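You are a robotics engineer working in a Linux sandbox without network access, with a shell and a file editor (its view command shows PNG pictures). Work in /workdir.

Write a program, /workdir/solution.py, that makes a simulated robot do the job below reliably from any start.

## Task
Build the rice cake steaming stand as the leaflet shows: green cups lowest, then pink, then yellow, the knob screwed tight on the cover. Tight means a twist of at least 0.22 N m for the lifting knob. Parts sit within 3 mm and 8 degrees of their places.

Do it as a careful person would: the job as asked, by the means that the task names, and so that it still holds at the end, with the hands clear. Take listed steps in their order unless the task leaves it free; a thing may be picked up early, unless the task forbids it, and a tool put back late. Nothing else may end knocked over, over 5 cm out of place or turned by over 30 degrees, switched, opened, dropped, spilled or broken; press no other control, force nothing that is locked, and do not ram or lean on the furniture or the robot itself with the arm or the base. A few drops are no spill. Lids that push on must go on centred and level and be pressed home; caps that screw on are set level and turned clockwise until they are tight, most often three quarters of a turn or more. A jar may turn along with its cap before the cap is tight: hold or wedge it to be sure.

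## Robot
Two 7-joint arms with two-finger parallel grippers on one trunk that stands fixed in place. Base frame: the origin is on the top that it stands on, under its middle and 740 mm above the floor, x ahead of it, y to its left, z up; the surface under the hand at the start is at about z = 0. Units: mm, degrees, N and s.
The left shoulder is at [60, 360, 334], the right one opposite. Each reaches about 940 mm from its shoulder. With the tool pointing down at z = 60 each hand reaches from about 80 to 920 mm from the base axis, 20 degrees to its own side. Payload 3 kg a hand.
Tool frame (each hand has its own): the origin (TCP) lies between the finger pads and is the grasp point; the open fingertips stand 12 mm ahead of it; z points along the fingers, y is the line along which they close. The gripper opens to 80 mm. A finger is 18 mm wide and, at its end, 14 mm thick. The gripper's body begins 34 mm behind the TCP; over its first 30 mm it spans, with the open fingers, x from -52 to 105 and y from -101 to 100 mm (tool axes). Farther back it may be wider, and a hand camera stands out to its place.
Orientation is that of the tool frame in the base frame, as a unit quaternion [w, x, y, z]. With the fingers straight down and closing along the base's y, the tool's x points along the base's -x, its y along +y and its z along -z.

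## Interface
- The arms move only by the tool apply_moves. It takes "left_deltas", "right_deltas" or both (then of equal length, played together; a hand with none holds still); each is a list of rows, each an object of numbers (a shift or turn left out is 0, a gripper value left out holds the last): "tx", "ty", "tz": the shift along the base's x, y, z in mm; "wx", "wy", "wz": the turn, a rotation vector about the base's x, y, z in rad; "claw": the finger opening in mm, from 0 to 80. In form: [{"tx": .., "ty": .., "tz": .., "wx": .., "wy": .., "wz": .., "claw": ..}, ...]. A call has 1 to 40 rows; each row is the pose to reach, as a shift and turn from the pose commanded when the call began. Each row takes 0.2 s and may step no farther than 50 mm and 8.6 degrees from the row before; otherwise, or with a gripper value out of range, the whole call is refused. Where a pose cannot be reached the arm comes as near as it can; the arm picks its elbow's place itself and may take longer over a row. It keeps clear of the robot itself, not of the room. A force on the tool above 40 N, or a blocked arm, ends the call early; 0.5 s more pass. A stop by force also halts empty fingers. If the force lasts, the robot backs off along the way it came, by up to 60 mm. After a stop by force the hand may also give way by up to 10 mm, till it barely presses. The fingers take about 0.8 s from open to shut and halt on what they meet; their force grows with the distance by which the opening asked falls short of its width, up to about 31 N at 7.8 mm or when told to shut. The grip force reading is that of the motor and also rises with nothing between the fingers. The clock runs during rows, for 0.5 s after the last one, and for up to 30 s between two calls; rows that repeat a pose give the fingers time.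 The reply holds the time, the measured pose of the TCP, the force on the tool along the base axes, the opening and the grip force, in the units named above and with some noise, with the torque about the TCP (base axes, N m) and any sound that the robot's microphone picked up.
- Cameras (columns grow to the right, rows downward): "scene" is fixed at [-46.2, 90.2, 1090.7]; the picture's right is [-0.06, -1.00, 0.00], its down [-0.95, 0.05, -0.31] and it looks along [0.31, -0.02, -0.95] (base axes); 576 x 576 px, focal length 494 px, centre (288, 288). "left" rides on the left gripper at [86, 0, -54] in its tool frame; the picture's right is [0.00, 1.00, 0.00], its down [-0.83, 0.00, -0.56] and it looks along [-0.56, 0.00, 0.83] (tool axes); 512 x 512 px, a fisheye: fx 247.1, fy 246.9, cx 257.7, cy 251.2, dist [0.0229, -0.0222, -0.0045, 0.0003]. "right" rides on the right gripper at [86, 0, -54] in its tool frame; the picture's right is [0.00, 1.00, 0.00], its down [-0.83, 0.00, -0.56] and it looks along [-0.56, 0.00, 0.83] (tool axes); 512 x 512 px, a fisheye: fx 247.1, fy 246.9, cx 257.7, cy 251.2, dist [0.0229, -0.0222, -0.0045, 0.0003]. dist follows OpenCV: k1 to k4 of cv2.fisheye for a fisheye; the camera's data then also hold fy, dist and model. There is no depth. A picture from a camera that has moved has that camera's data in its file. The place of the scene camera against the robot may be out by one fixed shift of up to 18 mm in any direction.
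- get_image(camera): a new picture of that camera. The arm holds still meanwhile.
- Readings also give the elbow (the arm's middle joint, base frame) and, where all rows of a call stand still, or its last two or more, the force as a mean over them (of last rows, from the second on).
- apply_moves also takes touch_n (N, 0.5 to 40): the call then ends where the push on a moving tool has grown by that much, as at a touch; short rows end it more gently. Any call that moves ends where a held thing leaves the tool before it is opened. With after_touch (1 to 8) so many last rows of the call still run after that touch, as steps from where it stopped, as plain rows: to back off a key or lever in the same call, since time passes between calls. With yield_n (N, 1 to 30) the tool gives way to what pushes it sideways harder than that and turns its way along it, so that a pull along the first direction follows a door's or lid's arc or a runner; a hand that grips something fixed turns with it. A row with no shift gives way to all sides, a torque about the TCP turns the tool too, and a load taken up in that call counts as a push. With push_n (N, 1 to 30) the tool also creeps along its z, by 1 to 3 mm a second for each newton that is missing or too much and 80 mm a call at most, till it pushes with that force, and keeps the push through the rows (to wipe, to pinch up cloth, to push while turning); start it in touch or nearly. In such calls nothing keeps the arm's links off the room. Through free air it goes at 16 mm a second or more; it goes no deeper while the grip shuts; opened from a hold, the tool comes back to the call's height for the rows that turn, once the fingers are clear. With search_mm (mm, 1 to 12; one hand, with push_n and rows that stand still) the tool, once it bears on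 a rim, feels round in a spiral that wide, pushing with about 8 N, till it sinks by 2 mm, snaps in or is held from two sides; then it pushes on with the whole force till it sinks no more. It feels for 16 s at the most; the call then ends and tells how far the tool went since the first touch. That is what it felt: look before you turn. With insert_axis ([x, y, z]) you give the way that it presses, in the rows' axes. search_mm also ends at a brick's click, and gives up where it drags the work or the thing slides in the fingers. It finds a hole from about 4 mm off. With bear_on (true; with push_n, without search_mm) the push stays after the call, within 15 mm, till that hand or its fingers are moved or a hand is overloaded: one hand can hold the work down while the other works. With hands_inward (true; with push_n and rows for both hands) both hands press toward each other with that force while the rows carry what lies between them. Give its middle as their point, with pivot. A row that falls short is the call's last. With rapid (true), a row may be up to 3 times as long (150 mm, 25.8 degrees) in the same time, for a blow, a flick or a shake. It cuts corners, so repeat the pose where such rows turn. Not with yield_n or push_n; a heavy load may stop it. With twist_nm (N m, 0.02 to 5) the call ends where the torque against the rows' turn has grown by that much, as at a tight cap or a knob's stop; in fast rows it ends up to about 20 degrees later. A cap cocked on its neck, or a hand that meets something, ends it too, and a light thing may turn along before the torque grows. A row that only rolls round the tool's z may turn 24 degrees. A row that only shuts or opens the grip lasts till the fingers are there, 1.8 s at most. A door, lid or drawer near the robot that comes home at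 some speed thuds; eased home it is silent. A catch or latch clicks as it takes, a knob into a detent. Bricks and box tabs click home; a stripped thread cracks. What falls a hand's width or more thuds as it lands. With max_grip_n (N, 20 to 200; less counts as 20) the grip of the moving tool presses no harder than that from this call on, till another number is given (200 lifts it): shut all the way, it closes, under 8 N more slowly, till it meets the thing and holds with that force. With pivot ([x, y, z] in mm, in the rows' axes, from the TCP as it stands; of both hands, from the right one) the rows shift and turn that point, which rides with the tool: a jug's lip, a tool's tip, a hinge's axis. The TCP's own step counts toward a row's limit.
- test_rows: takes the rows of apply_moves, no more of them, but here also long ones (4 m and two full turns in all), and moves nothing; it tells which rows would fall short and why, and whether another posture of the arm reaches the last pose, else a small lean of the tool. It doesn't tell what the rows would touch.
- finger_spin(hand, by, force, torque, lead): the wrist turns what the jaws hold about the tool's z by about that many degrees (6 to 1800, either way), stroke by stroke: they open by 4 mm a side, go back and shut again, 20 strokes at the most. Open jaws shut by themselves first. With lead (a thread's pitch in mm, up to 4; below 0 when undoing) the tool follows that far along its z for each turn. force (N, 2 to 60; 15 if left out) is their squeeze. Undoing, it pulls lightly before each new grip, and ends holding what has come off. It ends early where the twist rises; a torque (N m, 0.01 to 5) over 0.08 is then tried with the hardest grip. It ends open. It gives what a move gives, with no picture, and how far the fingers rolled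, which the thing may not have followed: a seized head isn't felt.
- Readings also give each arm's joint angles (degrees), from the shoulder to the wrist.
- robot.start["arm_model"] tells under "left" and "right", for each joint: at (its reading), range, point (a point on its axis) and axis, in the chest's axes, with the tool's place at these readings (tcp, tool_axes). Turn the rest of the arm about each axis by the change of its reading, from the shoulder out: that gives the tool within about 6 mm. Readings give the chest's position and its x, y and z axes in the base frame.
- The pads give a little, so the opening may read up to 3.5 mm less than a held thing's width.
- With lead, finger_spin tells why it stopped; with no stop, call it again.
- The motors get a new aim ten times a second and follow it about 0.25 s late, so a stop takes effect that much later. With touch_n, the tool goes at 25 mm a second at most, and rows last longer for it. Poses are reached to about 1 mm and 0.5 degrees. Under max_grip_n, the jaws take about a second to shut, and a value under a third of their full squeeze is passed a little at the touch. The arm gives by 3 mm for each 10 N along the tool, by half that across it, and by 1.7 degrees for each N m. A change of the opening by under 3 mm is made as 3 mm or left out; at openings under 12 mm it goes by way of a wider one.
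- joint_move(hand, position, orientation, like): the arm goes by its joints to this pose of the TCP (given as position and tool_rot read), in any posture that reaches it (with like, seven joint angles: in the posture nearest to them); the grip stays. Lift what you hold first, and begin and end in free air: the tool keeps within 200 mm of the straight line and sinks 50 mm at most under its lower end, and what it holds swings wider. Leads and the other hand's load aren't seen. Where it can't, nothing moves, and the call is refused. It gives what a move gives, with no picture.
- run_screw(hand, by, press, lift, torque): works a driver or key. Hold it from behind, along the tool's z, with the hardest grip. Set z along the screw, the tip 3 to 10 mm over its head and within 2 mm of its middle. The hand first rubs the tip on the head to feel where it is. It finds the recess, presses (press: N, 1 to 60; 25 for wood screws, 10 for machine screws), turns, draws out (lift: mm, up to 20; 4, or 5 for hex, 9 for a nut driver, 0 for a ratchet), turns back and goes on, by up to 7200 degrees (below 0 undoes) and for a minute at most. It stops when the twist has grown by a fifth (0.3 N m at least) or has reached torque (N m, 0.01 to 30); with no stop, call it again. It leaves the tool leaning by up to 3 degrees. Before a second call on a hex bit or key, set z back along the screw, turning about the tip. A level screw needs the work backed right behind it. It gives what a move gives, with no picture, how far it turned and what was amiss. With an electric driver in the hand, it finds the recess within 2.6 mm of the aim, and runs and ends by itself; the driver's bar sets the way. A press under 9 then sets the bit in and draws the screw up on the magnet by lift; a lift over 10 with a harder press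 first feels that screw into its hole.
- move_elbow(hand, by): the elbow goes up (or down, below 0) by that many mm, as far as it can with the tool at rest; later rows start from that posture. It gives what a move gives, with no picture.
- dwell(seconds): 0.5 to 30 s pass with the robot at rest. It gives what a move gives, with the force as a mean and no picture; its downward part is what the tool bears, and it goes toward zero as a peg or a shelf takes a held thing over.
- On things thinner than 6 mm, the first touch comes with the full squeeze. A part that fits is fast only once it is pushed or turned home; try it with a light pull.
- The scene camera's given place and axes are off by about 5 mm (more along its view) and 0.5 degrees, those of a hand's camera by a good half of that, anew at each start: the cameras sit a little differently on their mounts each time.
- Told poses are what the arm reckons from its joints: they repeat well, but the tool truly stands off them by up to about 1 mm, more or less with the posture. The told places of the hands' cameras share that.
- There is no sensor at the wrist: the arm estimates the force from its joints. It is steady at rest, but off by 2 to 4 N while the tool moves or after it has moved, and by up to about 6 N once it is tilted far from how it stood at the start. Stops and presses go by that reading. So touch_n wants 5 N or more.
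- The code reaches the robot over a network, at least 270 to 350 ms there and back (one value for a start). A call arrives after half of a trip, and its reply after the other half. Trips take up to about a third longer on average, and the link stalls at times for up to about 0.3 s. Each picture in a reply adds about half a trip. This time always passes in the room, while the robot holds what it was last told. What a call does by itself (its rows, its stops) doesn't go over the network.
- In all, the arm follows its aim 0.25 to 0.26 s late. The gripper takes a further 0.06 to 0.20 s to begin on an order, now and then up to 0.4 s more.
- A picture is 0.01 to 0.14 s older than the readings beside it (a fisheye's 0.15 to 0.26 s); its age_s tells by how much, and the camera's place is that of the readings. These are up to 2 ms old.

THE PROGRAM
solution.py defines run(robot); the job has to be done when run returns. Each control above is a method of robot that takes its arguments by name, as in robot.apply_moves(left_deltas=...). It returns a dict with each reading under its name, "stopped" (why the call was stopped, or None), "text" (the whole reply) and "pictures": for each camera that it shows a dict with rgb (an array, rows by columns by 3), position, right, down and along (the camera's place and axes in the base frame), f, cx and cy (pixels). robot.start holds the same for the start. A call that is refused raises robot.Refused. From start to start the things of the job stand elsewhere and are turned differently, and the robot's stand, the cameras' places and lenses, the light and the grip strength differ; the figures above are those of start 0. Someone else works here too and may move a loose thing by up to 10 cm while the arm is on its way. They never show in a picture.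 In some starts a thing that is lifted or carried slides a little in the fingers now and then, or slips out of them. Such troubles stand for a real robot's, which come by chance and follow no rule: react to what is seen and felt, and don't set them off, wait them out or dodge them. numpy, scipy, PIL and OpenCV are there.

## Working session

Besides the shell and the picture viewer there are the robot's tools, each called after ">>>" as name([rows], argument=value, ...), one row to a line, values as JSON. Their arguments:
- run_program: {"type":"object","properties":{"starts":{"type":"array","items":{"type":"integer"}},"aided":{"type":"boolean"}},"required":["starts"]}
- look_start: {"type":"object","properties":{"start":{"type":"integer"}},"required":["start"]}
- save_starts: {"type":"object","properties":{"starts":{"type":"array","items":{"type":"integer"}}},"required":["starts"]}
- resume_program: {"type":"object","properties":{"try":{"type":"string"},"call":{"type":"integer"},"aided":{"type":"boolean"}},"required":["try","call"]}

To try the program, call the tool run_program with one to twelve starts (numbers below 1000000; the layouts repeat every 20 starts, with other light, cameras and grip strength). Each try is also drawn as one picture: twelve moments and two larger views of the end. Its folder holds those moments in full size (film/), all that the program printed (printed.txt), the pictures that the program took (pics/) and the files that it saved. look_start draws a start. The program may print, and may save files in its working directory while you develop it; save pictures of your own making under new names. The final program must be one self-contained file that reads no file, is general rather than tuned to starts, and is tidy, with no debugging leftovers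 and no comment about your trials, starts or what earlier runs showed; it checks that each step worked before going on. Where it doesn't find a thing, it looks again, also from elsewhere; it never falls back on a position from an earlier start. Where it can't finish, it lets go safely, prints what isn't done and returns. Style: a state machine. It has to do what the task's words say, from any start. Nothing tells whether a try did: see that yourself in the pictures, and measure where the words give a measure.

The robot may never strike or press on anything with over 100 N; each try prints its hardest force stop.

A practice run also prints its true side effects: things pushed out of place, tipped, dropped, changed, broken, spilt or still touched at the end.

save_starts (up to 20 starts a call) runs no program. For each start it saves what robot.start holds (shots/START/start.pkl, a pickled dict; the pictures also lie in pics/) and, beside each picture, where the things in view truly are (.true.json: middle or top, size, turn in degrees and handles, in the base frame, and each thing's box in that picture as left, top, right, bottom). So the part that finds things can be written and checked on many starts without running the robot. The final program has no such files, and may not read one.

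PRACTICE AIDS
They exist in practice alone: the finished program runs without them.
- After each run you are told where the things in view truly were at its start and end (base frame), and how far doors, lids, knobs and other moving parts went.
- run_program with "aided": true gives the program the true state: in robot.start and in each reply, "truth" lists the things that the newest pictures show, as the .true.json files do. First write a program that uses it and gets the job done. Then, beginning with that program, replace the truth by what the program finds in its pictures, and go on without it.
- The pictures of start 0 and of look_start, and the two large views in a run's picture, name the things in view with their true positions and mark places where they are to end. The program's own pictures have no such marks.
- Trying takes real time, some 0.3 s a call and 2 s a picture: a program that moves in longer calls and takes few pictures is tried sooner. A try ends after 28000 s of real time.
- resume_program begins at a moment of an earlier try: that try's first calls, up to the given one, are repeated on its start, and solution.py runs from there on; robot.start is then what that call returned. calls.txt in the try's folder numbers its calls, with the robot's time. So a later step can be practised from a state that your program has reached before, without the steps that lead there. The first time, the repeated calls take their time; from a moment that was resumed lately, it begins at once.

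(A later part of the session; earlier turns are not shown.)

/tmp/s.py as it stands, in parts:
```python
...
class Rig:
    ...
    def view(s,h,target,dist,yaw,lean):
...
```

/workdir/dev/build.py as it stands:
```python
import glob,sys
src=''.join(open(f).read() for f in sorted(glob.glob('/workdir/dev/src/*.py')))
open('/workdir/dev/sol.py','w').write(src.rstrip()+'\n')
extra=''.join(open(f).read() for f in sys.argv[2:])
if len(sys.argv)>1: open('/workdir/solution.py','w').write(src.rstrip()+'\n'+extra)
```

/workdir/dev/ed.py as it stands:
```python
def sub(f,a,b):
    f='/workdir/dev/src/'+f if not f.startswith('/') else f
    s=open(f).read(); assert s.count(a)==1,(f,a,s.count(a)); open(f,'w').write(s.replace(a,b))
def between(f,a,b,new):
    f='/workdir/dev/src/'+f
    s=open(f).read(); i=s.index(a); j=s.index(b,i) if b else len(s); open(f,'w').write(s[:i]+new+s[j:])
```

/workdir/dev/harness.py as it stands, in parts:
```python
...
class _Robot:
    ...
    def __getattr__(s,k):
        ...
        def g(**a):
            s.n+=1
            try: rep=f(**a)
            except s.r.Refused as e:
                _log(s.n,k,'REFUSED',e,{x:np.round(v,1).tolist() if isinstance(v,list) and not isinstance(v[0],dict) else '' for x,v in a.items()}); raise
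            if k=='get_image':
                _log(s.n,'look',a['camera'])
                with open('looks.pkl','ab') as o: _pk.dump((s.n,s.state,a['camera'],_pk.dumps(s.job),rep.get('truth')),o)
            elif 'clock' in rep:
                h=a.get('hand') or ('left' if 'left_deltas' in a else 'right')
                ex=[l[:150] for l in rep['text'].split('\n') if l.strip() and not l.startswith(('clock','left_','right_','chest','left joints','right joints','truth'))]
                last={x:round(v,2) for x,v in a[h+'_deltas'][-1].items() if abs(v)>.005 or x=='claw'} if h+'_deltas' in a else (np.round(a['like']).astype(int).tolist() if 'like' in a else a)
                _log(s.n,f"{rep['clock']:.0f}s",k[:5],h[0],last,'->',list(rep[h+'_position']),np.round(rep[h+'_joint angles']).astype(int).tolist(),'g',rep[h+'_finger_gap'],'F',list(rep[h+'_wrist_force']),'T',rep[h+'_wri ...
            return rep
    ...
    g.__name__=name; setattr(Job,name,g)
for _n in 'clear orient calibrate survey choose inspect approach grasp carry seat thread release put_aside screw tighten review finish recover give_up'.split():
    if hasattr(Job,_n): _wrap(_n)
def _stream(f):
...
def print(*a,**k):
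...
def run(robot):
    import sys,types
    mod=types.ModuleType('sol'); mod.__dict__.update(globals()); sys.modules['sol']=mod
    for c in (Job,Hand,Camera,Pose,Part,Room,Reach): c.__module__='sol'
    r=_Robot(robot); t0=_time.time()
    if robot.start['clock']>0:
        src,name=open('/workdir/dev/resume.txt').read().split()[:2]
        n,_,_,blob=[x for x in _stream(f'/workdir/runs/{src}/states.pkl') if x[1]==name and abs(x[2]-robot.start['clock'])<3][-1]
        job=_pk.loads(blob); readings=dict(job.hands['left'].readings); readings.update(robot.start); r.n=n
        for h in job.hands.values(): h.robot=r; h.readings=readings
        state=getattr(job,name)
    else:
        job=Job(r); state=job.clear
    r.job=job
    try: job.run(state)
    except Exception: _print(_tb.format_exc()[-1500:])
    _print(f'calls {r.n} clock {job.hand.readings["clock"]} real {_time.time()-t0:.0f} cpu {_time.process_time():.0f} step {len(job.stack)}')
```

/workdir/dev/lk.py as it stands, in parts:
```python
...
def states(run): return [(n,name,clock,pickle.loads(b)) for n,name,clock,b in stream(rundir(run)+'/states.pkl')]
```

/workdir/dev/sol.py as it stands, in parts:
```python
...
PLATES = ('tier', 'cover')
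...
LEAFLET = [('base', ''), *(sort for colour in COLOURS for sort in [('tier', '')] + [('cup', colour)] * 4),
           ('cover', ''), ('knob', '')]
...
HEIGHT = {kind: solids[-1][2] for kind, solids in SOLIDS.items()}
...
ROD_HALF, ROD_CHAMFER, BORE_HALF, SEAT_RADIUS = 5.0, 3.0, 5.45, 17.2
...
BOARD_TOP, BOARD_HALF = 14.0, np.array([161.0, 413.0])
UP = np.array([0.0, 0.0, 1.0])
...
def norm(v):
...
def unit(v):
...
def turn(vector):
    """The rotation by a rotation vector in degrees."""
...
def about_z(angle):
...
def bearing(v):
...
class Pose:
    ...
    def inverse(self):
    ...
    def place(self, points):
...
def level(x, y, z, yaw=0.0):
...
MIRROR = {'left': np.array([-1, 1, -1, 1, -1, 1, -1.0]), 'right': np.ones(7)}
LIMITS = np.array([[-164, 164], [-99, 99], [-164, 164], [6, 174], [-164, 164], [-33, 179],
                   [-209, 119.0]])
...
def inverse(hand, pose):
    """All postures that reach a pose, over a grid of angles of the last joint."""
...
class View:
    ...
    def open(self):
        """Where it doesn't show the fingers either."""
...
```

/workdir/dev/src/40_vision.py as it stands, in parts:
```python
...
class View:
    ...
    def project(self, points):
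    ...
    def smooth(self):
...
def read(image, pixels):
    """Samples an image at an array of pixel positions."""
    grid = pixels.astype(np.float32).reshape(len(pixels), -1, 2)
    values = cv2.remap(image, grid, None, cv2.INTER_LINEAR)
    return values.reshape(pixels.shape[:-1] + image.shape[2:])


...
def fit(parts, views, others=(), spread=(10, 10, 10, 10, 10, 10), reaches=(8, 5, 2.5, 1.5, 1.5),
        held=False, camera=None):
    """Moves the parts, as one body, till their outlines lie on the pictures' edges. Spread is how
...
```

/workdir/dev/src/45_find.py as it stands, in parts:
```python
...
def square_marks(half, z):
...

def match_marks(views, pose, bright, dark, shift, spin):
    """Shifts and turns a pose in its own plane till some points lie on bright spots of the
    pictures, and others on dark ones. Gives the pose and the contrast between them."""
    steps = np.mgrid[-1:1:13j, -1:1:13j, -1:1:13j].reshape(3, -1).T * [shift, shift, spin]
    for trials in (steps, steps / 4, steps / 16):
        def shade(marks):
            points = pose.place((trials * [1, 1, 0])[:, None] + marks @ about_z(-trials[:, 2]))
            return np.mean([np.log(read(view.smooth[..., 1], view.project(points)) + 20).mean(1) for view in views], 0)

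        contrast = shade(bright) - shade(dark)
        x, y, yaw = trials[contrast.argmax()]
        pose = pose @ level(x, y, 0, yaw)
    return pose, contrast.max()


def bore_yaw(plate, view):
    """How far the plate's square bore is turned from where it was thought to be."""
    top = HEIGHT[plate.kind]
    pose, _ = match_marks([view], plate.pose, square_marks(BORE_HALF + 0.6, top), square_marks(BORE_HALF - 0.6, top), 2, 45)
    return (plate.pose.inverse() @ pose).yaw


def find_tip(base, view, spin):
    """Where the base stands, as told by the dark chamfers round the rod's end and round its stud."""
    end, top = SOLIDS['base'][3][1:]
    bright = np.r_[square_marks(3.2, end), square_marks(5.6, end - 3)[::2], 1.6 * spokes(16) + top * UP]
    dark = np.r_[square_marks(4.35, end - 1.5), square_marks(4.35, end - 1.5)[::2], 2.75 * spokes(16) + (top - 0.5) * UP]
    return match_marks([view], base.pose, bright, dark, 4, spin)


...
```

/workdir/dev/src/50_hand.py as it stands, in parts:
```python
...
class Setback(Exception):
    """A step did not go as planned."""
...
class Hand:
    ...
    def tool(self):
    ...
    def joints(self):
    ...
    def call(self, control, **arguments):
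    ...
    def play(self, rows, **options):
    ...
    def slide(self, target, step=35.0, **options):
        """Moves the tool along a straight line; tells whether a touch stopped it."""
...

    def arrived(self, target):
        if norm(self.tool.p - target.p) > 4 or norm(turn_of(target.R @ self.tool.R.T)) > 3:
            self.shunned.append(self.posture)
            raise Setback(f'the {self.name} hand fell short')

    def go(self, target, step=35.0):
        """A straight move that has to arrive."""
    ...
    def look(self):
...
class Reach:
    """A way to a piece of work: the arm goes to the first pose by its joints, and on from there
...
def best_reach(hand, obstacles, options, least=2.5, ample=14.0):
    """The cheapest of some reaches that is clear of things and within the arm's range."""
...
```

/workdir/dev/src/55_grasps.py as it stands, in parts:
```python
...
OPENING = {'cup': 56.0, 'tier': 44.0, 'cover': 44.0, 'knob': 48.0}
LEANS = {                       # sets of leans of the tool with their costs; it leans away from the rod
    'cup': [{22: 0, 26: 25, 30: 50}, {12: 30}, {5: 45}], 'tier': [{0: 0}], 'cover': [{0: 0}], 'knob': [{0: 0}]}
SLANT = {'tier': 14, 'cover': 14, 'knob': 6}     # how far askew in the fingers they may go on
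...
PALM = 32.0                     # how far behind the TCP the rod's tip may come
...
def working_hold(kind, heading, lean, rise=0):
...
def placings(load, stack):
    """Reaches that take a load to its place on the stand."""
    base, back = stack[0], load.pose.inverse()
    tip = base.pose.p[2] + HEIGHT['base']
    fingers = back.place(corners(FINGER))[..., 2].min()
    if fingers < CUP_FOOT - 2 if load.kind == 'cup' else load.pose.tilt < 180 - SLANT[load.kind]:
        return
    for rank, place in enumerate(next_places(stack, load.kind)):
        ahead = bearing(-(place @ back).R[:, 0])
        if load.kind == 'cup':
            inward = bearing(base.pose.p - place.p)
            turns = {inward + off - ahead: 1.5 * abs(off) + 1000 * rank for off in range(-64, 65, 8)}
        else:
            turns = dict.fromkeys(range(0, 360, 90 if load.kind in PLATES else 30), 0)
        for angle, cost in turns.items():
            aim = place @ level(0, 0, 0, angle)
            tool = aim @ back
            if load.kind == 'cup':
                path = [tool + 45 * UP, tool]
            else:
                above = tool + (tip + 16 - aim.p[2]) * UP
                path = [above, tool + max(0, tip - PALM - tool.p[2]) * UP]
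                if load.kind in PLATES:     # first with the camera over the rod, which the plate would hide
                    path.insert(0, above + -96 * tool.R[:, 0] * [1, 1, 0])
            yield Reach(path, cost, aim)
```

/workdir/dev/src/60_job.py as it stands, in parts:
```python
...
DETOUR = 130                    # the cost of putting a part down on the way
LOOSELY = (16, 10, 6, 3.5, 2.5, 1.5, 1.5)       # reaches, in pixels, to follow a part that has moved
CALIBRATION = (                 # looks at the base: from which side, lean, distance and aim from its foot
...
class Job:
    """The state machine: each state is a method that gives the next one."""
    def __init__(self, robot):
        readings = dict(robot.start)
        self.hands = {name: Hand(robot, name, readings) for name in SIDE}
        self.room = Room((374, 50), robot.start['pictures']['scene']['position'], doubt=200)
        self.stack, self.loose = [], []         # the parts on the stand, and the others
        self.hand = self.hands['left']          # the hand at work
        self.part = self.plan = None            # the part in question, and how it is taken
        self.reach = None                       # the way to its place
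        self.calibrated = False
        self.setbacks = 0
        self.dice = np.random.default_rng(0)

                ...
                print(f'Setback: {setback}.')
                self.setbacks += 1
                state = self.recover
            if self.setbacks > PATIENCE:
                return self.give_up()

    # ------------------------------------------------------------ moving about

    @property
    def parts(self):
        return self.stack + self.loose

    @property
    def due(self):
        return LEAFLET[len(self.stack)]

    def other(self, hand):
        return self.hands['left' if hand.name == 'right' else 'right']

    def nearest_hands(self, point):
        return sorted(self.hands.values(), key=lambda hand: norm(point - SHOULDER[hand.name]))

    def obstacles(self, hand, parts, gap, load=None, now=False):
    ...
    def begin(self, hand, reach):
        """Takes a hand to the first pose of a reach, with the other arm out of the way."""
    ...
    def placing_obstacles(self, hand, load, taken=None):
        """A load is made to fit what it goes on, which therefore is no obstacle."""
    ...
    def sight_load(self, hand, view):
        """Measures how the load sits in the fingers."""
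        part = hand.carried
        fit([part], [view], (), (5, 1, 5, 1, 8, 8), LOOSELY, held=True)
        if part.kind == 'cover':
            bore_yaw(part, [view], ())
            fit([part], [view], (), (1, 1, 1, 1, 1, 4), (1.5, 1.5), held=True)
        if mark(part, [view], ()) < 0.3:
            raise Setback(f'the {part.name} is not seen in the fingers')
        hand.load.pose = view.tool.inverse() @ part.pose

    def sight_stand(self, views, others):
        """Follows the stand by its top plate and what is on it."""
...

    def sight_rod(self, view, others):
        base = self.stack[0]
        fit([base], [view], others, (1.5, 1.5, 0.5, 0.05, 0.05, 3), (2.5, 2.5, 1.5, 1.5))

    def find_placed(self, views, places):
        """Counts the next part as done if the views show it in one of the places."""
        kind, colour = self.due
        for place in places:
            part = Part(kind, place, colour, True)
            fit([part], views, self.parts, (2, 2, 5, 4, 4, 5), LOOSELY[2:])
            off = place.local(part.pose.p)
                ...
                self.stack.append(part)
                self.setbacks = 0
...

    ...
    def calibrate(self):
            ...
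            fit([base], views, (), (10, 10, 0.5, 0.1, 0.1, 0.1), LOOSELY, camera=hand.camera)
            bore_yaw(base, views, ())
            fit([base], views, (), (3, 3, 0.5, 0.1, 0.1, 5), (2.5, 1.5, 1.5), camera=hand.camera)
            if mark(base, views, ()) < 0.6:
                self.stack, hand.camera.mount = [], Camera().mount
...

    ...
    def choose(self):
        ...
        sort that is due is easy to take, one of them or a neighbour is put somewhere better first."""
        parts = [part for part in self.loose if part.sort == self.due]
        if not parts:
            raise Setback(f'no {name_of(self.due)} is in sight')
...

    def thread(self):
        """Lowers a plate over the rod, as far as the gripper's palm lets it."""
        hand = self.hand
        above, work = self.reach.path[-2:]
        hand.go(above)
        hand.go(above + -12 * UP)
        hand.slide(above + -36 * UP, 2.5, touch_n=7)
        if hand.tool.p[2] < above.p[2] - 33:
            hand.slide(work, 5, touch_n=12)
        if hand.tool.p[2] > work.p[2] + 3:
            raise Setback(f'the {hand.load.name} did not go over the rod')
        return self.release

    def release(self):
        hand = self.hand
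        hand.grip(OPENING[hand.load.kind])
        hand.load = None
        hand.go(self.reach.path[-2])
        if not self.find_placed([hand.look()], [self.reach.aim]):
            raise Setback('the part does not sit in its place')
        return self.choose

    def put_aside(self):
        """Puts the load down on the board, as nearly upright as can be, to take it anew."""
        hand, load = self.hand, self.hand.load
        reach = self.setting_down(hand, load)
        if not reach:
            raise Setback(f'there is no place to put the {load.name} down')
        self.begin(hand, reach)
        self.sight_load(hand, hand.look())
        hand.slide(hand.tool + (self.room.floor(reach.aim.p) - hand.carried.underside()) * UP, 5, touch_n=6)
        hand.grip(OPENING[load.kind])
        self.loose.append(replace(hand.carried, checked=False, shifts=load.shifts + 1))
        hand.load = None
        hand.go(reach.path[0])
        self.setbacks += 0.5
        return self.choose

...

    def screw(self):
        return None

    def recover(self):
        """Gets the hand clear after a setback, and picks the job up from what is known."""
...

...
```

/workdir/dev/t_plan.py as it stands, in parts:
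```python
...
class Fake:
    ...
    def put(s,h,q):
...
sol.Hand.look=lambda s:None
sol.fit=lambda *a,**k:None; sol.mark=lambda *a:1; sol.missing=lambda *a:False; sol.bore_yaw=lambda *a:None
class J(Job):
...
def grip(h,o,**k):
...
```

View /tmp/a.png

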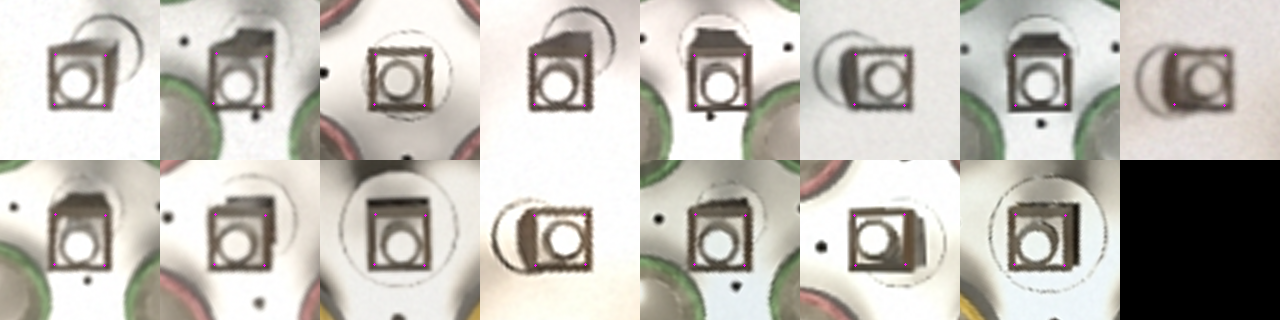

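```bash
cd /workdir/dev; python3 - <<'EOF'
from ed import *
sub('40_vision.py','''    grid = pixels.astype(np.float32).reshape(len(pixels), -1, 2)
    values = cv2.remap(image, grid, None, cv2.INTER_LINEAR)
    return values.reshape(pixels.shape[:-1] + image.shape[2:])''','''    shape = pixels.shape[:-1] + image.shape[2:]
    if not pixels.size:
        return np.zeros(shape, image.dtype)
    return cv2.remap(image, pixels.astype(np.float32).reshape(len(pixels), -1, 2), None, cv2.INTER_LINEAR).reshape(shape)''')
sub('60_job.py','''            bore_yaw(part, [view], ())
            fit([part], [view], (), (1, 1, 1, 1, 1, 4), (1.5, 1.5), held=True)
''','''            part.pose = part.pose @ level(0, 0, 0, bore_yaw(part, view))
''')
sub('60_job.py','''            bore_yaw(base, views, ())
            fit([base], views, (), (3, 3, 0.5, 0.1, 0.1, 5), (2.5, 1.5, 1.5), camera=hand.camera)
''','''            fit([base], views, (), (3, 3, 0.5, 0.1, 0.1, 20), (2.5, 2.5, 1.5, 1.5), camera=hand.camera)
''')
between('60_job.py','    def sight_rod(','    def find_placed','''    def sight_rod(self, view):
        """Measures the rod's tip from above."""
        base = self.stack[0]
        pose, contrast = find_tip(replace(base, pose=level(*base.pose.p[:2], BOARD_TOP, base.pose.yaw)), view)
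        if contrast > 0.15:
            base.pose = pose

''')
sub('45_find.py','def find_tip(base, view, spin):','def find_tip(base, view):')
sub('45_find.py','return match_marks([view], base.pose, bright, dark, 4, spin)','return match_marks(view, base.pose, bright, dark, 4)')
sub('45_find.py','''    pose, _ = match_marks([view], plate.pose, square_marks(BORE_HALF + 0.6, top), square_marks(BORE_HALF - 0.6, top), 2, 45)
''','''    pose, _ = match_marks(view, plate.pose, square_marks(BORE_HALF + 0.6, top), square_marks(BORE_HALF - 0.6, top), 2)
''')
between('45_find.py','def match_marks(','def bore_yaw','''def match_marks(view, pose, bright, dark, shift):
    """Shifts and turns a pose in its own plane till some points lie on bright spots of the
    picture, and others on dark ones. Gives the pose and the contrast between them."""
    def shade(marks, trials):
        points = pose.place((trials * [1, 1, 0])[:, None] + marks @ about_z(-trials[:, 2]))
        return np.log(read(view.smooth[..., 1], view.project(points)) + 20).mean(1)

    steps = np.mgrid[-1:1:13j, -1:1:13j, -1:1:13j].reshape(3, -1).T * [shift, shift, 45]
    for trials in (steps, steps / 4, steps / 16):
        contrast = shade(bright, trials) - shade(dark, trials)
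        x, y, yaw = trials[contrast.argmax()]
        pose = pose @ level(x, y, 0, yaw)
    return pose, contrast.max()


''')
sub('60_job.py','''        if load.kind in PLATES:
            self.sight_rod(view, others)''','''        if load.kind != 'cup':
            self.sight_rod(view)''')
sub('55_grasps.py','''                path = [above, tool + max(0, tip - PALM - tool.p[2]) * UP]
                if load.kind in PLATES:     # first with the camera over the rod, which the plate would hide
                    path.insert(0, above + -96 * tool.R[:, 0] * [1, 1, 0])
''','''                camera_over_rod = above + -91 * unit(tool.R[:, 0] * [1, 1, 0])
                path = [camera_over_rod, above, tool + max(0, tip - PALM - tool.p[2]) * UP]
''')
sub('55_grasps.py',"'tier': [{0: 0}], 'cover': [{0: 0}], 'knob': [{0: 0}]}","'knob': [{0: 0}],\n    **dict.fromkeys(PLATES, [{0: 0}, {-10: 50}, {10: 50}])}")
between('60_job.py','    def thread(self):','    def put_aside','''    def thread(self):
        """Lowers a plate over the rod, as far as the gripper's palm lets it."""
        hand = self.hand
        astray = np.r_[self.dice.normal(0, 0.4 * min(int(self.setbacks), 2), 2), 0]
        above, work = (pose + astray for pose in self.reach.path[-2:])
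        hand.go(above)
        hand.go(above + -12 * UP)
        for target, step, force in ((above + -22 * UP, 4, 7), (above + -36 * UP, 2.5, 8), (work, 5, 12)):
            if hand.slide(target, step, touch_n=force) and hand.tool.p[2] > work.p[2] + 3:
                raise Setback(f'the {hand.load.name} did not go over the rod')
        return self.release

    def screw(self):
        """Sets the knob on the stud and gives it a first turn."""
        hand = self.hand
        hand.go(self.reach.path[-2])
        hand.roll(-STROKE / 2 - hand.wound, 8, -UP)
        stud = self.stack[0].pose.place(HEIGHT['base'] * UP)
        on_stud = level(*stud, hand.carried.pose.yaw) @ hand.load.pose.inverse()
        hand.go(on_stud + 10 * UP)
        hand.go(on_stud + 3 * UP)
        if not hand.slide(on_stud + -5 * UP, 0.8, touch_n=6):
            raise Setback('the knob did not meet the stud')
        hand.roll(STROKE, 6, -UP, pivot=(hand.carried.pose.p - hand.tool.p).tolist(), push_n=6, twist_nm=TWIST)
        self.reach = Reach([hand.tool + 25 * UP, hand.tool], aim=level(*stud - 2 * UP))
        return self.release

    def release(self):
        hand = self.hand
        hand.grip(OPENING[hand.load.kind])
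        hand.load = None
        hand.go(self.reach.path[-2])
        if not self.find_placed([hand.look()], [self.reach.aim]):
            raise Setback('the part does not sit in its place')
        return self.choose

''')
between('60_job.py','    def screw(self):\n        return None','    def recover','''    def straddle(self):
        """Measures the knob from above and brings open fingers round it."""
        knob = self.stack[-1]
        load = replace(knob, pose=working_hold('knob', 0, 0).inverse())
        reaches = [(best_reach(hand, self.placing_obstacles(hand, load), placings(load, self.stack[:-1])), hand)
                   for hand in self.hands.values()]
        reach, hand = min(reaches, key=lambda pair: pair[0].cost if pair[0] else np.inf)
        if not reach:
            raise Setback('the knob can not be reached')
        self.begin(hand, reach)
        hand.grip(OPENING['knob'])
        self.sight_stand([hand.look()], self.parts)
        hand.go(Pose(knob.pose.p + 45 * UP, reach.path[-1].R))
        return self.tighten

    def tighten(self):
        """One stroke: grips the knob anew and turns it, pressing down so that the stand stays put."""
        hand, knob = self.hand, self.stack[-1]
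        hand.roll(-STROKE / 2 - hand.wound, 22)
        hand.go(level(*knob.pose.p) @ working_hold('knob', bearing(-hand.tool.R[:, 0]), 0), 10)
        hand.grip(0, max_grip_n=200)
        start = hand.wound
        stopped = hand.roll(STROKE, 6, push_n=PRESS, twist_nm=TWIST)
        turned = hand.wound - start
        hand.call('dwell', seconds=1)
        hand.grip(OPENING['knob'])
        hand.call('dwell', seconds=1)
        knob.pose += -turned / 360 * PITCH * UP
        self.strokes += 1
        if (stopped and turned < 20) or self.strokes > 16:
            return None
        return self.tighten

''')
sub('60_job.py','''        parts = [part for part in self.loose if part.sort == self.due]
''','''        if len(self.stack) == len(LEAFLET):
            return self.straddle
        parts = [part for part in self.loose if part.sort == self.due]
''')
sub('60_job.py','''        self.setbacks = 0
        self.dice''','''        self.setbacks = self.strokes = 0
        self.dice''')
sub('60_job.py','LOOSELY =','''STROKE, PITCH = 240, 1.0        # of one turn of the wrist, and of the knob's thread
PRESS, TWIST = 18, 0.4          # on the knob, in N and N m
LOOSELY =''')
sub('50_hand.py','''    def arrived(''','''    def roll(self, angle, step, axis=None, **options):
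        """Turns the tool clockwise about its own axis, or about another; tells whether it was stopped."""
        spin = np.radians(angle) * (self.tool.axis if axis is None else axis)
        count = int(abs(angle) / step - 1e-6) + 1
        return bool(self.play([dict(zip(('wx', 'wy', 'wz'), (spin * share).tolist()))
                               for share in np.arange(1, count + 1) / count], **options))

    def arrived(''')
sub('50_hand.py','''    @property
    def carried(''','''    @property
    def wound(self):
        """How far the last joint is turned clockwise from the middle of its range."""
        return (self.joints[6] - LIMITS[6].mean()) * MIRROR[self.name][6]

    @property
    def carried(''')
sub('/workdir/dev/harness.py','screw tighten','screw straddle tighten')
sub('/workdir/dev/harness.py',"""        state=getattr(job,name)
""","""        state=getattr(job,name)
        for k,v in Job(r).__dict__.items(): job.__dict__.setdefault(k,v)
""")
sub('/workdir/dev/harness.py',"h=a.get('hand') or ('left' if 'left_deltas' in a else 'right')","h=a.get('hand') or ('left' if 'left_deltas' in a else 'right' if 'right_deltas' in a else s.job.hand.name)")
sub('/workdir/dev/t_plan.py',"sol.bore_yaw=lambda *a:None","sol.bore_yaw=lambda *a:0; sol.find_tip=lambda *a:(None,0)")
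EOF
python3 build.py x harness.py; grep -n "^--- choose" /workdir/runs/013_start19/log.txt | tail -2; echo "013_start19 choose" > resume.txt
```

```text
543:--- choose @361 step 16
618:--- choose @406 step 17
```

>>> resume_program(try="013_start19", call=406, aided=true)

```text
start 19: the program crashed; ended at 737 s after 0 calls; force stops 0; side effects: none; picture: runs/014_start19/film.png
truly, at the start (base frame, mm): steaming tier middle [255.0, 378.0, 35.0], turned -122.0 degrees; green cake cup middle [433.0, -127.0, 29.0], turned -173.0 degrees; green cake cup middle [231.0, -178.0, 29.0], turned -15.0 degrees; green cake cup middle [497.0, -356.0, 29.0], turned 75.0 degrees; green cake cup middle [285.0, -419.0, 29.0], turned -90.0 degrees; steaming tier middle [507.0, 328.0, 36.0], turned -152.0 degrees; pink cake cup middle [400.0, -191.0, 29.0], turned 173.0 degrees; pink cake cup middle [200.0, -467.0, 16.0], turned 179.0 degrees; pink cake cup middle [425.0, -493.0, 15.0], turned 146.0 degrees; pink cake cup middle [361.0, -270.0, 29.0], turned 129.0 degrees; steaming tier middle [205.0, 158.0, 35.0], turned -108.0 degrees; yellow cake cup middle [248.0, -351.0, 29.0], turned -131.0 degrees; yellow cake cup middle [455.0, -419.0, 29.0], turned -90.0 degrees; yellow cake cup middle [357.0, -413.0, 29.0], turned 58.0 degrees; yellow cake cup middle [432.0, -324.0, 29.0], turned 17.0 degrees; drip cover middle [514.0, 101.0, 25.0], turned 89.0 degrees
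truly, at the end (base frame, mm): steaming tier middle [305.0, -50.0, 146.0], turned -90.0 degrees; green cake cup middle [340.0, -81.0, 42.0], turned -146.0 degrees; green cake cup middle [274.0, -85.0, 42.0], turned 44.0 degrees; green cake cup middle [268.0, -19.0, 42.0], turned -35.0 degrees; green cake cup middle [336.0, -15.0, 42.0], turned -22.0 degrees; steaming tier middle [305.0, -50.0, 102.0], turned -178.0 degrees; pink cake cup middle [273.0, -84.0, 86.0], turned 73.0 degrees; pink cake cup middle [338.0, -14.0, 86.0], turned -45.0 degrees; pink cake cup middle [339.0, -81.0, 86.0], turned 86.0 degrees; steaming tier middle [305.0, -50.0, 58.0], turned -176.0 degrees; yellow cake cup middle [338.0, -84.0, 130.0], turned 125.0 degrees; yellow cake cup middle [339.0, -16.0, 130.0], turned 44.0 degrees; yellow cake cup middle [271.0, -84.0, 130.0], turned -78.0 degrees; drip cover middle [305.0, -50.0, 179.0], turned 92.0 degrees; lifting knob middle [475.0, -36.0, 28.0], turned 0.0 degrees; steaming board middle [375.0, -50.0, 7.0], turned -90.0 degrees
Traceback (most recent call last):
  File "solution.py", line 1836, in run
    n,_,_,blob=[x for x in _stream(f'/workdir/runs/{src}/states.pkl') if x[1]==name and abs(x[2]-robot.start['clock'])<3][-1]
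               ~~~~~~~~~~~~~~~~~~~~~~~~~~~~~~~~~~~~~~~~~~~~~~~~~~~~~~~~~~~~~~~~~~~~~~~~~~~~~~~~~~~~~~~~~~~~~~~~~~~~~~~~~~^^^^
IndexError: list index out of range
```

```bash
cd /workdir/dev; python3 - <<'EOF'
import pickle
with open('/workdir/runs/013_start19/states.pkl','rb') as o:
    L=[]
    while True:
        try: L.append(pickle.load(o)[:3])
        except EOFError: break
print(L[-6:])
EOF
sed -n '402,410p' /workdir/runs/013_start19/calls.txt; ls /workdir/runs | tail -3; wc -l src/*.py | tail -1; grep -n "def straddle\|def tighten\|def screw" src/60_job.py
```

```text
[(395, 'recover', 713.6), (396, 'carry', 714.9), (399, 'thread', 718.5), (403, 'release', 725.7), (406, 'choose', 728.5), (406, 'inspect', 728.5)]
402 728.8 s get_image
403 732.0 s joint_move
404 734.9 s joint_move
405 738.1 s joint_move
406 740.6 s joint_move
407 740.9 s get_image
408 744.2 s joint_move
409 746.0 s joint_move
410 746.3 s get_image
013_start2
013_start3
014_start19
 1766 total
373:    def screw(self):
415:    def straddle(self):
430:    def tighten(self):
```

```bash
cd /workdir/dev; python3 - <<'EOF'
from ed import *
sub('/workdir/dev/harness.py',"for x,v in a.items()}); raise","for x,v in a.items()}); s.n-=1; raise")
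EOF
python3 build.py x harness.py
```

```text
(no output)
```

>>> resume_program(try="013_start19", call=402, aided=true)

```text
start 19: the program crashed; ended at 727 s after 0 calls; force stops 0; side effects: none; picture: runs/015_start19/film.png
truly, at the start (base frame, mm): steaming tier middle [255.0, 378.0, 35.0], turned -122.0 degrees; green cake cup middle [433.0, -127.0, 29.0], turned -173.0 degrees; green cake cup middle [231.0, -178.0, 29.0], turned -15.0 degrees; green cake cup middle [497.0, -356.0, 29.0], turned 75.0 degrees; green cake cup middle [285.0, -419.0, 29.0], turned -90.0 degrees; steaming tier middle [507.0, 328.0, 36.0], turned -152.0 degrees; pink cake cup middle [400.0, -191.0, 29.0], turned 173.0 degrees; pink cake cup middle [200.0, -467.0, 16.0], turned 179.0 degrees; pink cake cup middle [425.0, -493.0, 15.0], turned 146.0 degrees; pink cake cup middle [361.0, -270.0, 29.0], turned 129.0 degrees; steaming tier middle [205.0, 158.0, 35.0], turned -108.0 degrees; yellow cake cup middle [248.0, -351.0, 29.0], turned -131.0 degrees; yellow cake cup middle [455.0, -419.0, 29.0], turned -90.0 degrees; yellow cake cup middle [357.0, -413.0, 29.0], turned 58.0 degrees; yellow cake cup middle [432.0, -324.0, 29.0], turned 17.0 degrees; drip cover middle [514.0, 101.0, 25.0], turned 89.0 degrees
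truly, at the end (base frame, mm): steaming tier middle [305.0, -50.0, 146.0], turned -90.0 degrees; green cake cup middle [340.0, -81.0, 42.0], turned -146.0 degrees; green cake cup middle [274.0, -85.0, 42.0], turned 44.0 degrees; steaming tier middle [305.0, -50.0, 102.0], turned -178.0 degrees; pink cake cup middle [273.0, -84.0, 86.0], turned 73.0 degrees; pink cake cup middle [339.0, -81.0, 86.0], turned 86.0 degrees; steaming tier middle [305.0, -50.0, 58.0], turned -176.0 degrees; yellow cake cup middle [338.0, -84.0, 130.0], turned 125.0 degrees; yellow cake cup middle [271.0, -84.0, 130.0], turned -78.0 degrees; drip cover middle [305.0, -50.0, 179.0], turned 92.0 degrees; lifting knob middle [475.0, -36.0, 28.0], turned 0.0 degrees; stand foot middle [305.0, -50.0, 106.0], turned -90.0 degrees; steaming board middle [375.0, -50.0, 7.0], turned -90.0 degrees
Traceback (most recent call last):
  File "solution.py", line 1840, in run
    for k,v in Job(r).__dict__.items(): job.__dict__.setdefault(k,v)
               ~~~^^^
  File "solution.py", line 1318, in __init__
    self.room = Room((374, 50), robot.start['pictures']['scene']['position'], doubt=200)
                                ~~~~~~~~~~~~~~~~~~~~~~~^^^^^^^^^
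KeyError: 'scene'
```

```bash
cd /workdir/dev; python3 - <<'EOF'
from ed import *
sub('/workdir/dev/harness.py',"        for k,v in Job(r).__dict__.items(): job.__dict__.setdefault(k,v)\n","""        class _R: start=dict(readings,pictures={'scene':{'position':job.room.tripod}})
        for k,v in Job(_R).__dict__.items(): job.__dict__.setdefault(k,v)
""")
sub('/workdir/dev/harness.py',"abs(x[2]-robot.start['clock'])<3][-1]","abs(x[2]-robot.start['clock'])<15 and norm(np.array(_pk.loads(x[3]).hand.readings['left_position']+_pk.loads(x[3]).hand.readings['right_position'])-np.r_[robot.start['left_position'],robot.start['right_position']])<3][-1]")
EOF
python3 build.py x harness.py
```

```text
(no output)
```

>>> resume_program(try="013_start19", call=402, aided=true)

```text
start 19: the program crashed; ended at 727 s after 0 calls; force stops 0; side effects: none; picture: runs/016_start19/film.png
truly, at the start (base frame, mm): steaming tier middle [255.0, 378.0, 35.0], turned -122.0 degrees; green cake cup middle [433.0, -127.0, 29.0], turned -173.0 degrees; green cake cup middle [231.0, -178.0, 29.0], turned -15.0 degrees; green cake cup middle [497.0, -356.0, 29.0], turned 75.0 degrees; green cake cup middle [285.0, -419.0, 29.0], turned -90.0 degrees; steaming tier middle [507.0, 328.0, 36.0], turned -152.0 degrees; pink cake cup middle [400.0, -191.0, 29.0], turned 173.0 degrees; pink cake cup middle [200.0, -467.0, 16.0], turned 179.0 degrees; pink cake cup middle [425.0, -493.0, 15.0], turned 146.0 degrees; pink cake cup middle [361.0, -270.0, 29.0], turned 129.0 degrees; steaming tier middle [205.0, 158.0, 35.0], turned -108.0 degrees; yellow cake cup middle [248.0, -351.0, 29.0], turned -131.0 degrees; yellow cake cup middle [455.0, -419.0, 29.0],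 turned -90.0 degrees; yellow cake cup middle [357.0, -413.0, 29.0], turned 58.0 degrees; yellow cake cup middle [432.0, -324.0, 29.0], turned 17.0 degrees; drip cover middle [514.0, 101.0, 25.0], turned 89.0 degrees
truly, at the end (base frame, mm): steaming tier middle [305.0, -50.0, 146.0], turned -90.0 degrees; green cake cup middle [340.0, -81.0, 42.0], turned -146.0 degrees; green cake cup middle [274.0, -85.0, 42.0], turned 44.0 degrees; steaming tier middle [305.0, -50.0, 102.0], turned -178.0 degrees; pink cake cup middle [273.0, -84.0, 86.0], turned 73.0 degrees; pink cake cup middle [339.0, -81.0, 86.0], turned 86.0 degrees; steaming tier middle [305.0, -50.0, 58.0], turned -176.0 degrees; yellow cake cup middle [338.0, -84.0, 130.0], turned 125.0 degrees; yellow cake cup middle [271.0, -84.0, 130.0], turned -78.0 degrees; drip cover middle [305.0, -50.0, 179.0], turned 92.0 degrees; lifting knob middle [475.0, -36.0, 28.0], turned 0.0 degrees; stand foot middle [305.0, -50.0, 106.0], turned -90.0 degrees; steaming board middle [375.0, -50.0, 7.0], turned -90.0 degrees
Traceback (most recent call last):
  File "solution.py", line 1836, in run
    n,_,_,blob=[x for x in _stream(f'/workdir/runs/{src}/states.pkl') if x[1]==name and abs(x[2]-robot.start['clock'])<15 and norm(np.array(_pk.loads(x[3]).hand.readings['left_position']+_pk.loads(x[3]).hand.readings['right_position'])-np.r_[robot.start['left_position'],robot.start['right_position']])<3][-1]
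               ~~~~~~~~~~~~~~~~~~~~~~~~~~~~~~~~~~~~~~~~~~~~~~~~~~~~~~~~~~~~~~~~~~~~~~~~~~~~~~~~~~~~~~~~~~~~~~~~~~~~~~~~~~~~~~~~~~~~~~~~~~~~~~~~~~~~~~~~~~~~~~~~~~~~~~~~~~~~~~~~~~~~~~~~~~~~~~~~~~~~~~~~~~~~~~~~~~~~~~~~~~~~~~~~~~~~~~~~~~~~~~~~~~~~~~~~~~~~~~~~~~~~~~~~~~~~~~~~~~~~~~~~~~~~~~~~~~~~~~~~~~~~~~~~~~^^^^
IndexError: list index out of range
```

```bash
cd /workdir/dev; python3 - <<'EOF'
s=open('harness.py').read()
i=s.index("        n,_,_,blob=[x for x in _stream"); j=s.index("\n",i)
s=s[:i]+"        n,_,_,blob=min((x for x in _stream(f'/workdir/runs/{src}/states.pkl') if x[1]==name),key=lambda x:abs(x[2]-robot.start['clock']))"+s[j:]
open('harness.py','w').write(s)
EOF
python3 build.py x harness.py; python3 - <<'EOF'
import importlib.util,pickle,glob,sys
sp=importlib.util.spec_from_file_location('solution','/workdir/solution.py'); m=importlib.util.module_from_spec(sp); sys.modules['solution']=m; sp.loader.exec_module(m)
import os; os.chdir('/tmp')
class R:
    start={'clock':727}
    class Refused(Exception): pass
    def __getattr__(s,k):
        def f(**a): raise KeyboardInterrupt(k)
        return f
try: m.run(R())
except KeyboardInterrupt as e: print('reached first call',e)
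EOF
```

```text
reached first call joint_move
```

>>> resume_program(try="013_start19", call=402, aided=true)

```text
start 19: the program ran to its end; ended at 744 s after 9 calls; force stops 0; side effects: none; picture: runs/017_start19/film.png
truly, at the start (base frame, mm): steaming tier middle [255.0, 378.0, 35.0], turned -122.0 degrees; green cake cup middle [433.0, -127.0, 29.0], turned -173.0 degrees; green cake cup middle [231.0, -178.0, 29.0], turned -15.0 degrees; green cake cup middle [497.0, -356.0, 29.0], turned 75.0 degrees; green cake cup middle [285.0, -419.0, 29.0], turned -90.0 degrees; steaming tier middle [507.0, 328.0, 36.0], turned -152.0 degrees; pink cake cup middle [400.0, -191.0, 29.0], turned 173.0 degrees; pink cake cup middle [200.0, -467.0, 16.0], turned 179.0 degrees; pink cake cup middle [425.0, -493.0, 15.0], turned 146.0 degrees; pink cake cup middle [361.0, -270.0, 29.0], turned 129.0 degrees; steaming tier middle [205.0, 158.0, 35.0], turned -108.0 degrees; yellow cake cup middle [248.0, -351.0, 29.0], turned -131.0 degrees; yellow cake cup middle [455.0, -419.0, 29.0], turned -90.0 degrees; yellow cake cup middle [357.0, -413.0, 29.0], turned 58.0 degrees; yellow cake cup middle [432.0, -324.0, 29.0], turned 17.0 degrees; drip cover middle [514.0, 101.0, 25.0], turned 89.0 degrees
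truly, at the end (base frame, mm): steaming tier middle [305.0, -50.0, 146.0], turned -90.0 degrees; green cake cup middle [340.0, -81.0, 42.0], turned -146.0 degrees; green cake cup middle [274.0, -85.0, 42.0], turned 44.0 degrees; steaming tier middle [305.0, -50.0, 102.0], turned -178.0 degrees; pink cake cup middle [273.0, -84.0, 86.0], turned 73.0 degrees; pink cake cup middle [338.0, -14.0, 86.0], turned -45.0 degrees; pink cake cup middle [339.0, -81.0, 86.0], turned 86.0 degrees; steaming tier middle [305.0, -50.0, 58.0], turned -176.0 degrees; yellow cake cup middle [338.0, -84.0, 130.0], turned 125.0 degrees; yellow cake cup middle [339.0, -16.0, 130.0], turned 44.0 degrees; yellow cake cup middle [271.0, -84.0, 130.0], turned -78.0 degrees; drip cover middle [305.0, -50.0, 179.0], turned 92.0 degrees; lifting knob middle [475.0, -36.0, 28.0], turned 0.0 degrees; steaming board middle [375.0, -50.0, 7.0], turned -90.0 degrees; stand foot middle [305.0, -50.0, 106.0], turned -90.0 degrees; steaming stand leaflet middle [645.0, -330.0, 133.0], turned -90.0 degrees
Traceback (most recent call last):
  File "solution.py", line 1845, in run
    try: job.run(state)
         ~~~~~~~^^^^^^^
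  File "solution.py", line 1330, in run
    state = state()
  File "solution.py", line 1799, in g
    with open('states.pkl','ab') as o: _pk.dump((r.n,name,self.hands['left'].readings['clock'],_pk.dumps(self)),o)
                                                                                               ~~~~~~~~~^^^^^^
_pickle.PicklingError: Can't pickle <class '<run_path>.Plan'>: import of module '<run_path>' failed

calls 415 clock 743.2 real 12 cpu 2 step 17
```

```bash
cd /workdir/dev; sed -i 's/(Job,Hand,Camera,Pose,Part,Room,Reach)/(Job,Hand,Camera,Pose,Part,Room,Reach,Plan)/' harness.py; python3 build.py x harness.py
```

```text
(no output)
```

>>> resume_program(try="013_start19", call=402, aided=true)

```text
start 19: the program ran to its end; ended at 1002 s after 141 calls; force stops 0; side effects: none; picture: runs/018_start19/film.png
truly, at the start (base frame, mm): steaming tier middle [255.0, 378.0, 35.0], turned -122.0 degrees; green cake cup middle [433.0, -127.0, 29.0], turned -173.0 degrees; green cake cup middle [231.0, -178.0, 29.0], turned -15.0 degrees; green cake cup middle [497.0, -356.0, 29.0], turned 75.0 degrees; green cake cup middle [285.0, -419.0, 29.0], turned -90.0 degrees; steaming tier middle [507.0, 328.0, 36.0], turned -152.0 degrees; pink cake cup middle [400.0, -191.0, 29.0], turned 173.0 degrees; pink cake cup middle [200.0, -467.0, 16.0], turned 179.0 degrees; pink cake cup middle [425.0, -493.0, 15.0], turned 146.0 degrees; pink cake cup middle [361.0, -270.0, 29.0], turned 129.0 degrees; steaming tier middle [205.0, 158.0, 35.0], turned -108.0 degrees; yellow cake cup middle [248.0, -351.0, 29.0], turned -131.0 degrees; yellow cake cup middle [455.0, -419.0, 29.0], turned -90.0 degrees; yellow cake cup middle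 [357.0, -413.0, 29.0], turned 58.0 degrees; yellow cake cup middle [432.0, -324.0, 29.0], turned 17.0 degrees; drip cover middle [514.0, 101.0, 25.0], turned 89.0 degrees
truly, at the end (base frame, mm): steaming tier middle [305.0, -50.0, 146.0], turned -90.0 degrees; green cake cup middle [340.0, -81.0, 42.0], turned -146.0 degrees; green cake cup middle [274.0, -85.0, 42.0], turned 44.0 degrees; steaming tier middle [305.0, -50.0, 102.0], turned -178.0 degrees; pink cake cup middle [273.0, -84.0, 86.0], turned 73.0 degrees; pink cake cup middle [340.0, -81.0, 86.0], turned 86.0 degrees; steaming tier middle [305.0, -50.0, 58.0], turned -176.0 degrees; yellow cake cup middle [339.0, -84.0, 130.0], turned 125.0 degrees; yellow cake cup middle [339.0, -16.0, 130.0], turned 45.0 degrees; yellow cake cup middle [271.0, -84.0, 130.0], turned -78.0 degrees; drip cover middle [305.0, -50.0, 179.0], turned 91.0 degrees; lifting knob middle [305.0, -50.0, 209.0], turned -70.0 degrees; steaming stand leaflet middle [645.0, -330.0, 133.0], turned -90.0 degrees
Setback: the part does not sit in its place.
Setback: no place was found to look from.
Setback: the knob is not where it was.
Setback: the knob is not where it was.
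Setback: no knob is in sight.
Setback: no knob is in sight.
Setback: no knob is in sight.
Setback: no knob is in sight.
Setback: no knob is in sight.
Setback: no knob is in sight.
Not done: knob
calls 547 clock 1001.2 real 256 cpu 41 step 17
```

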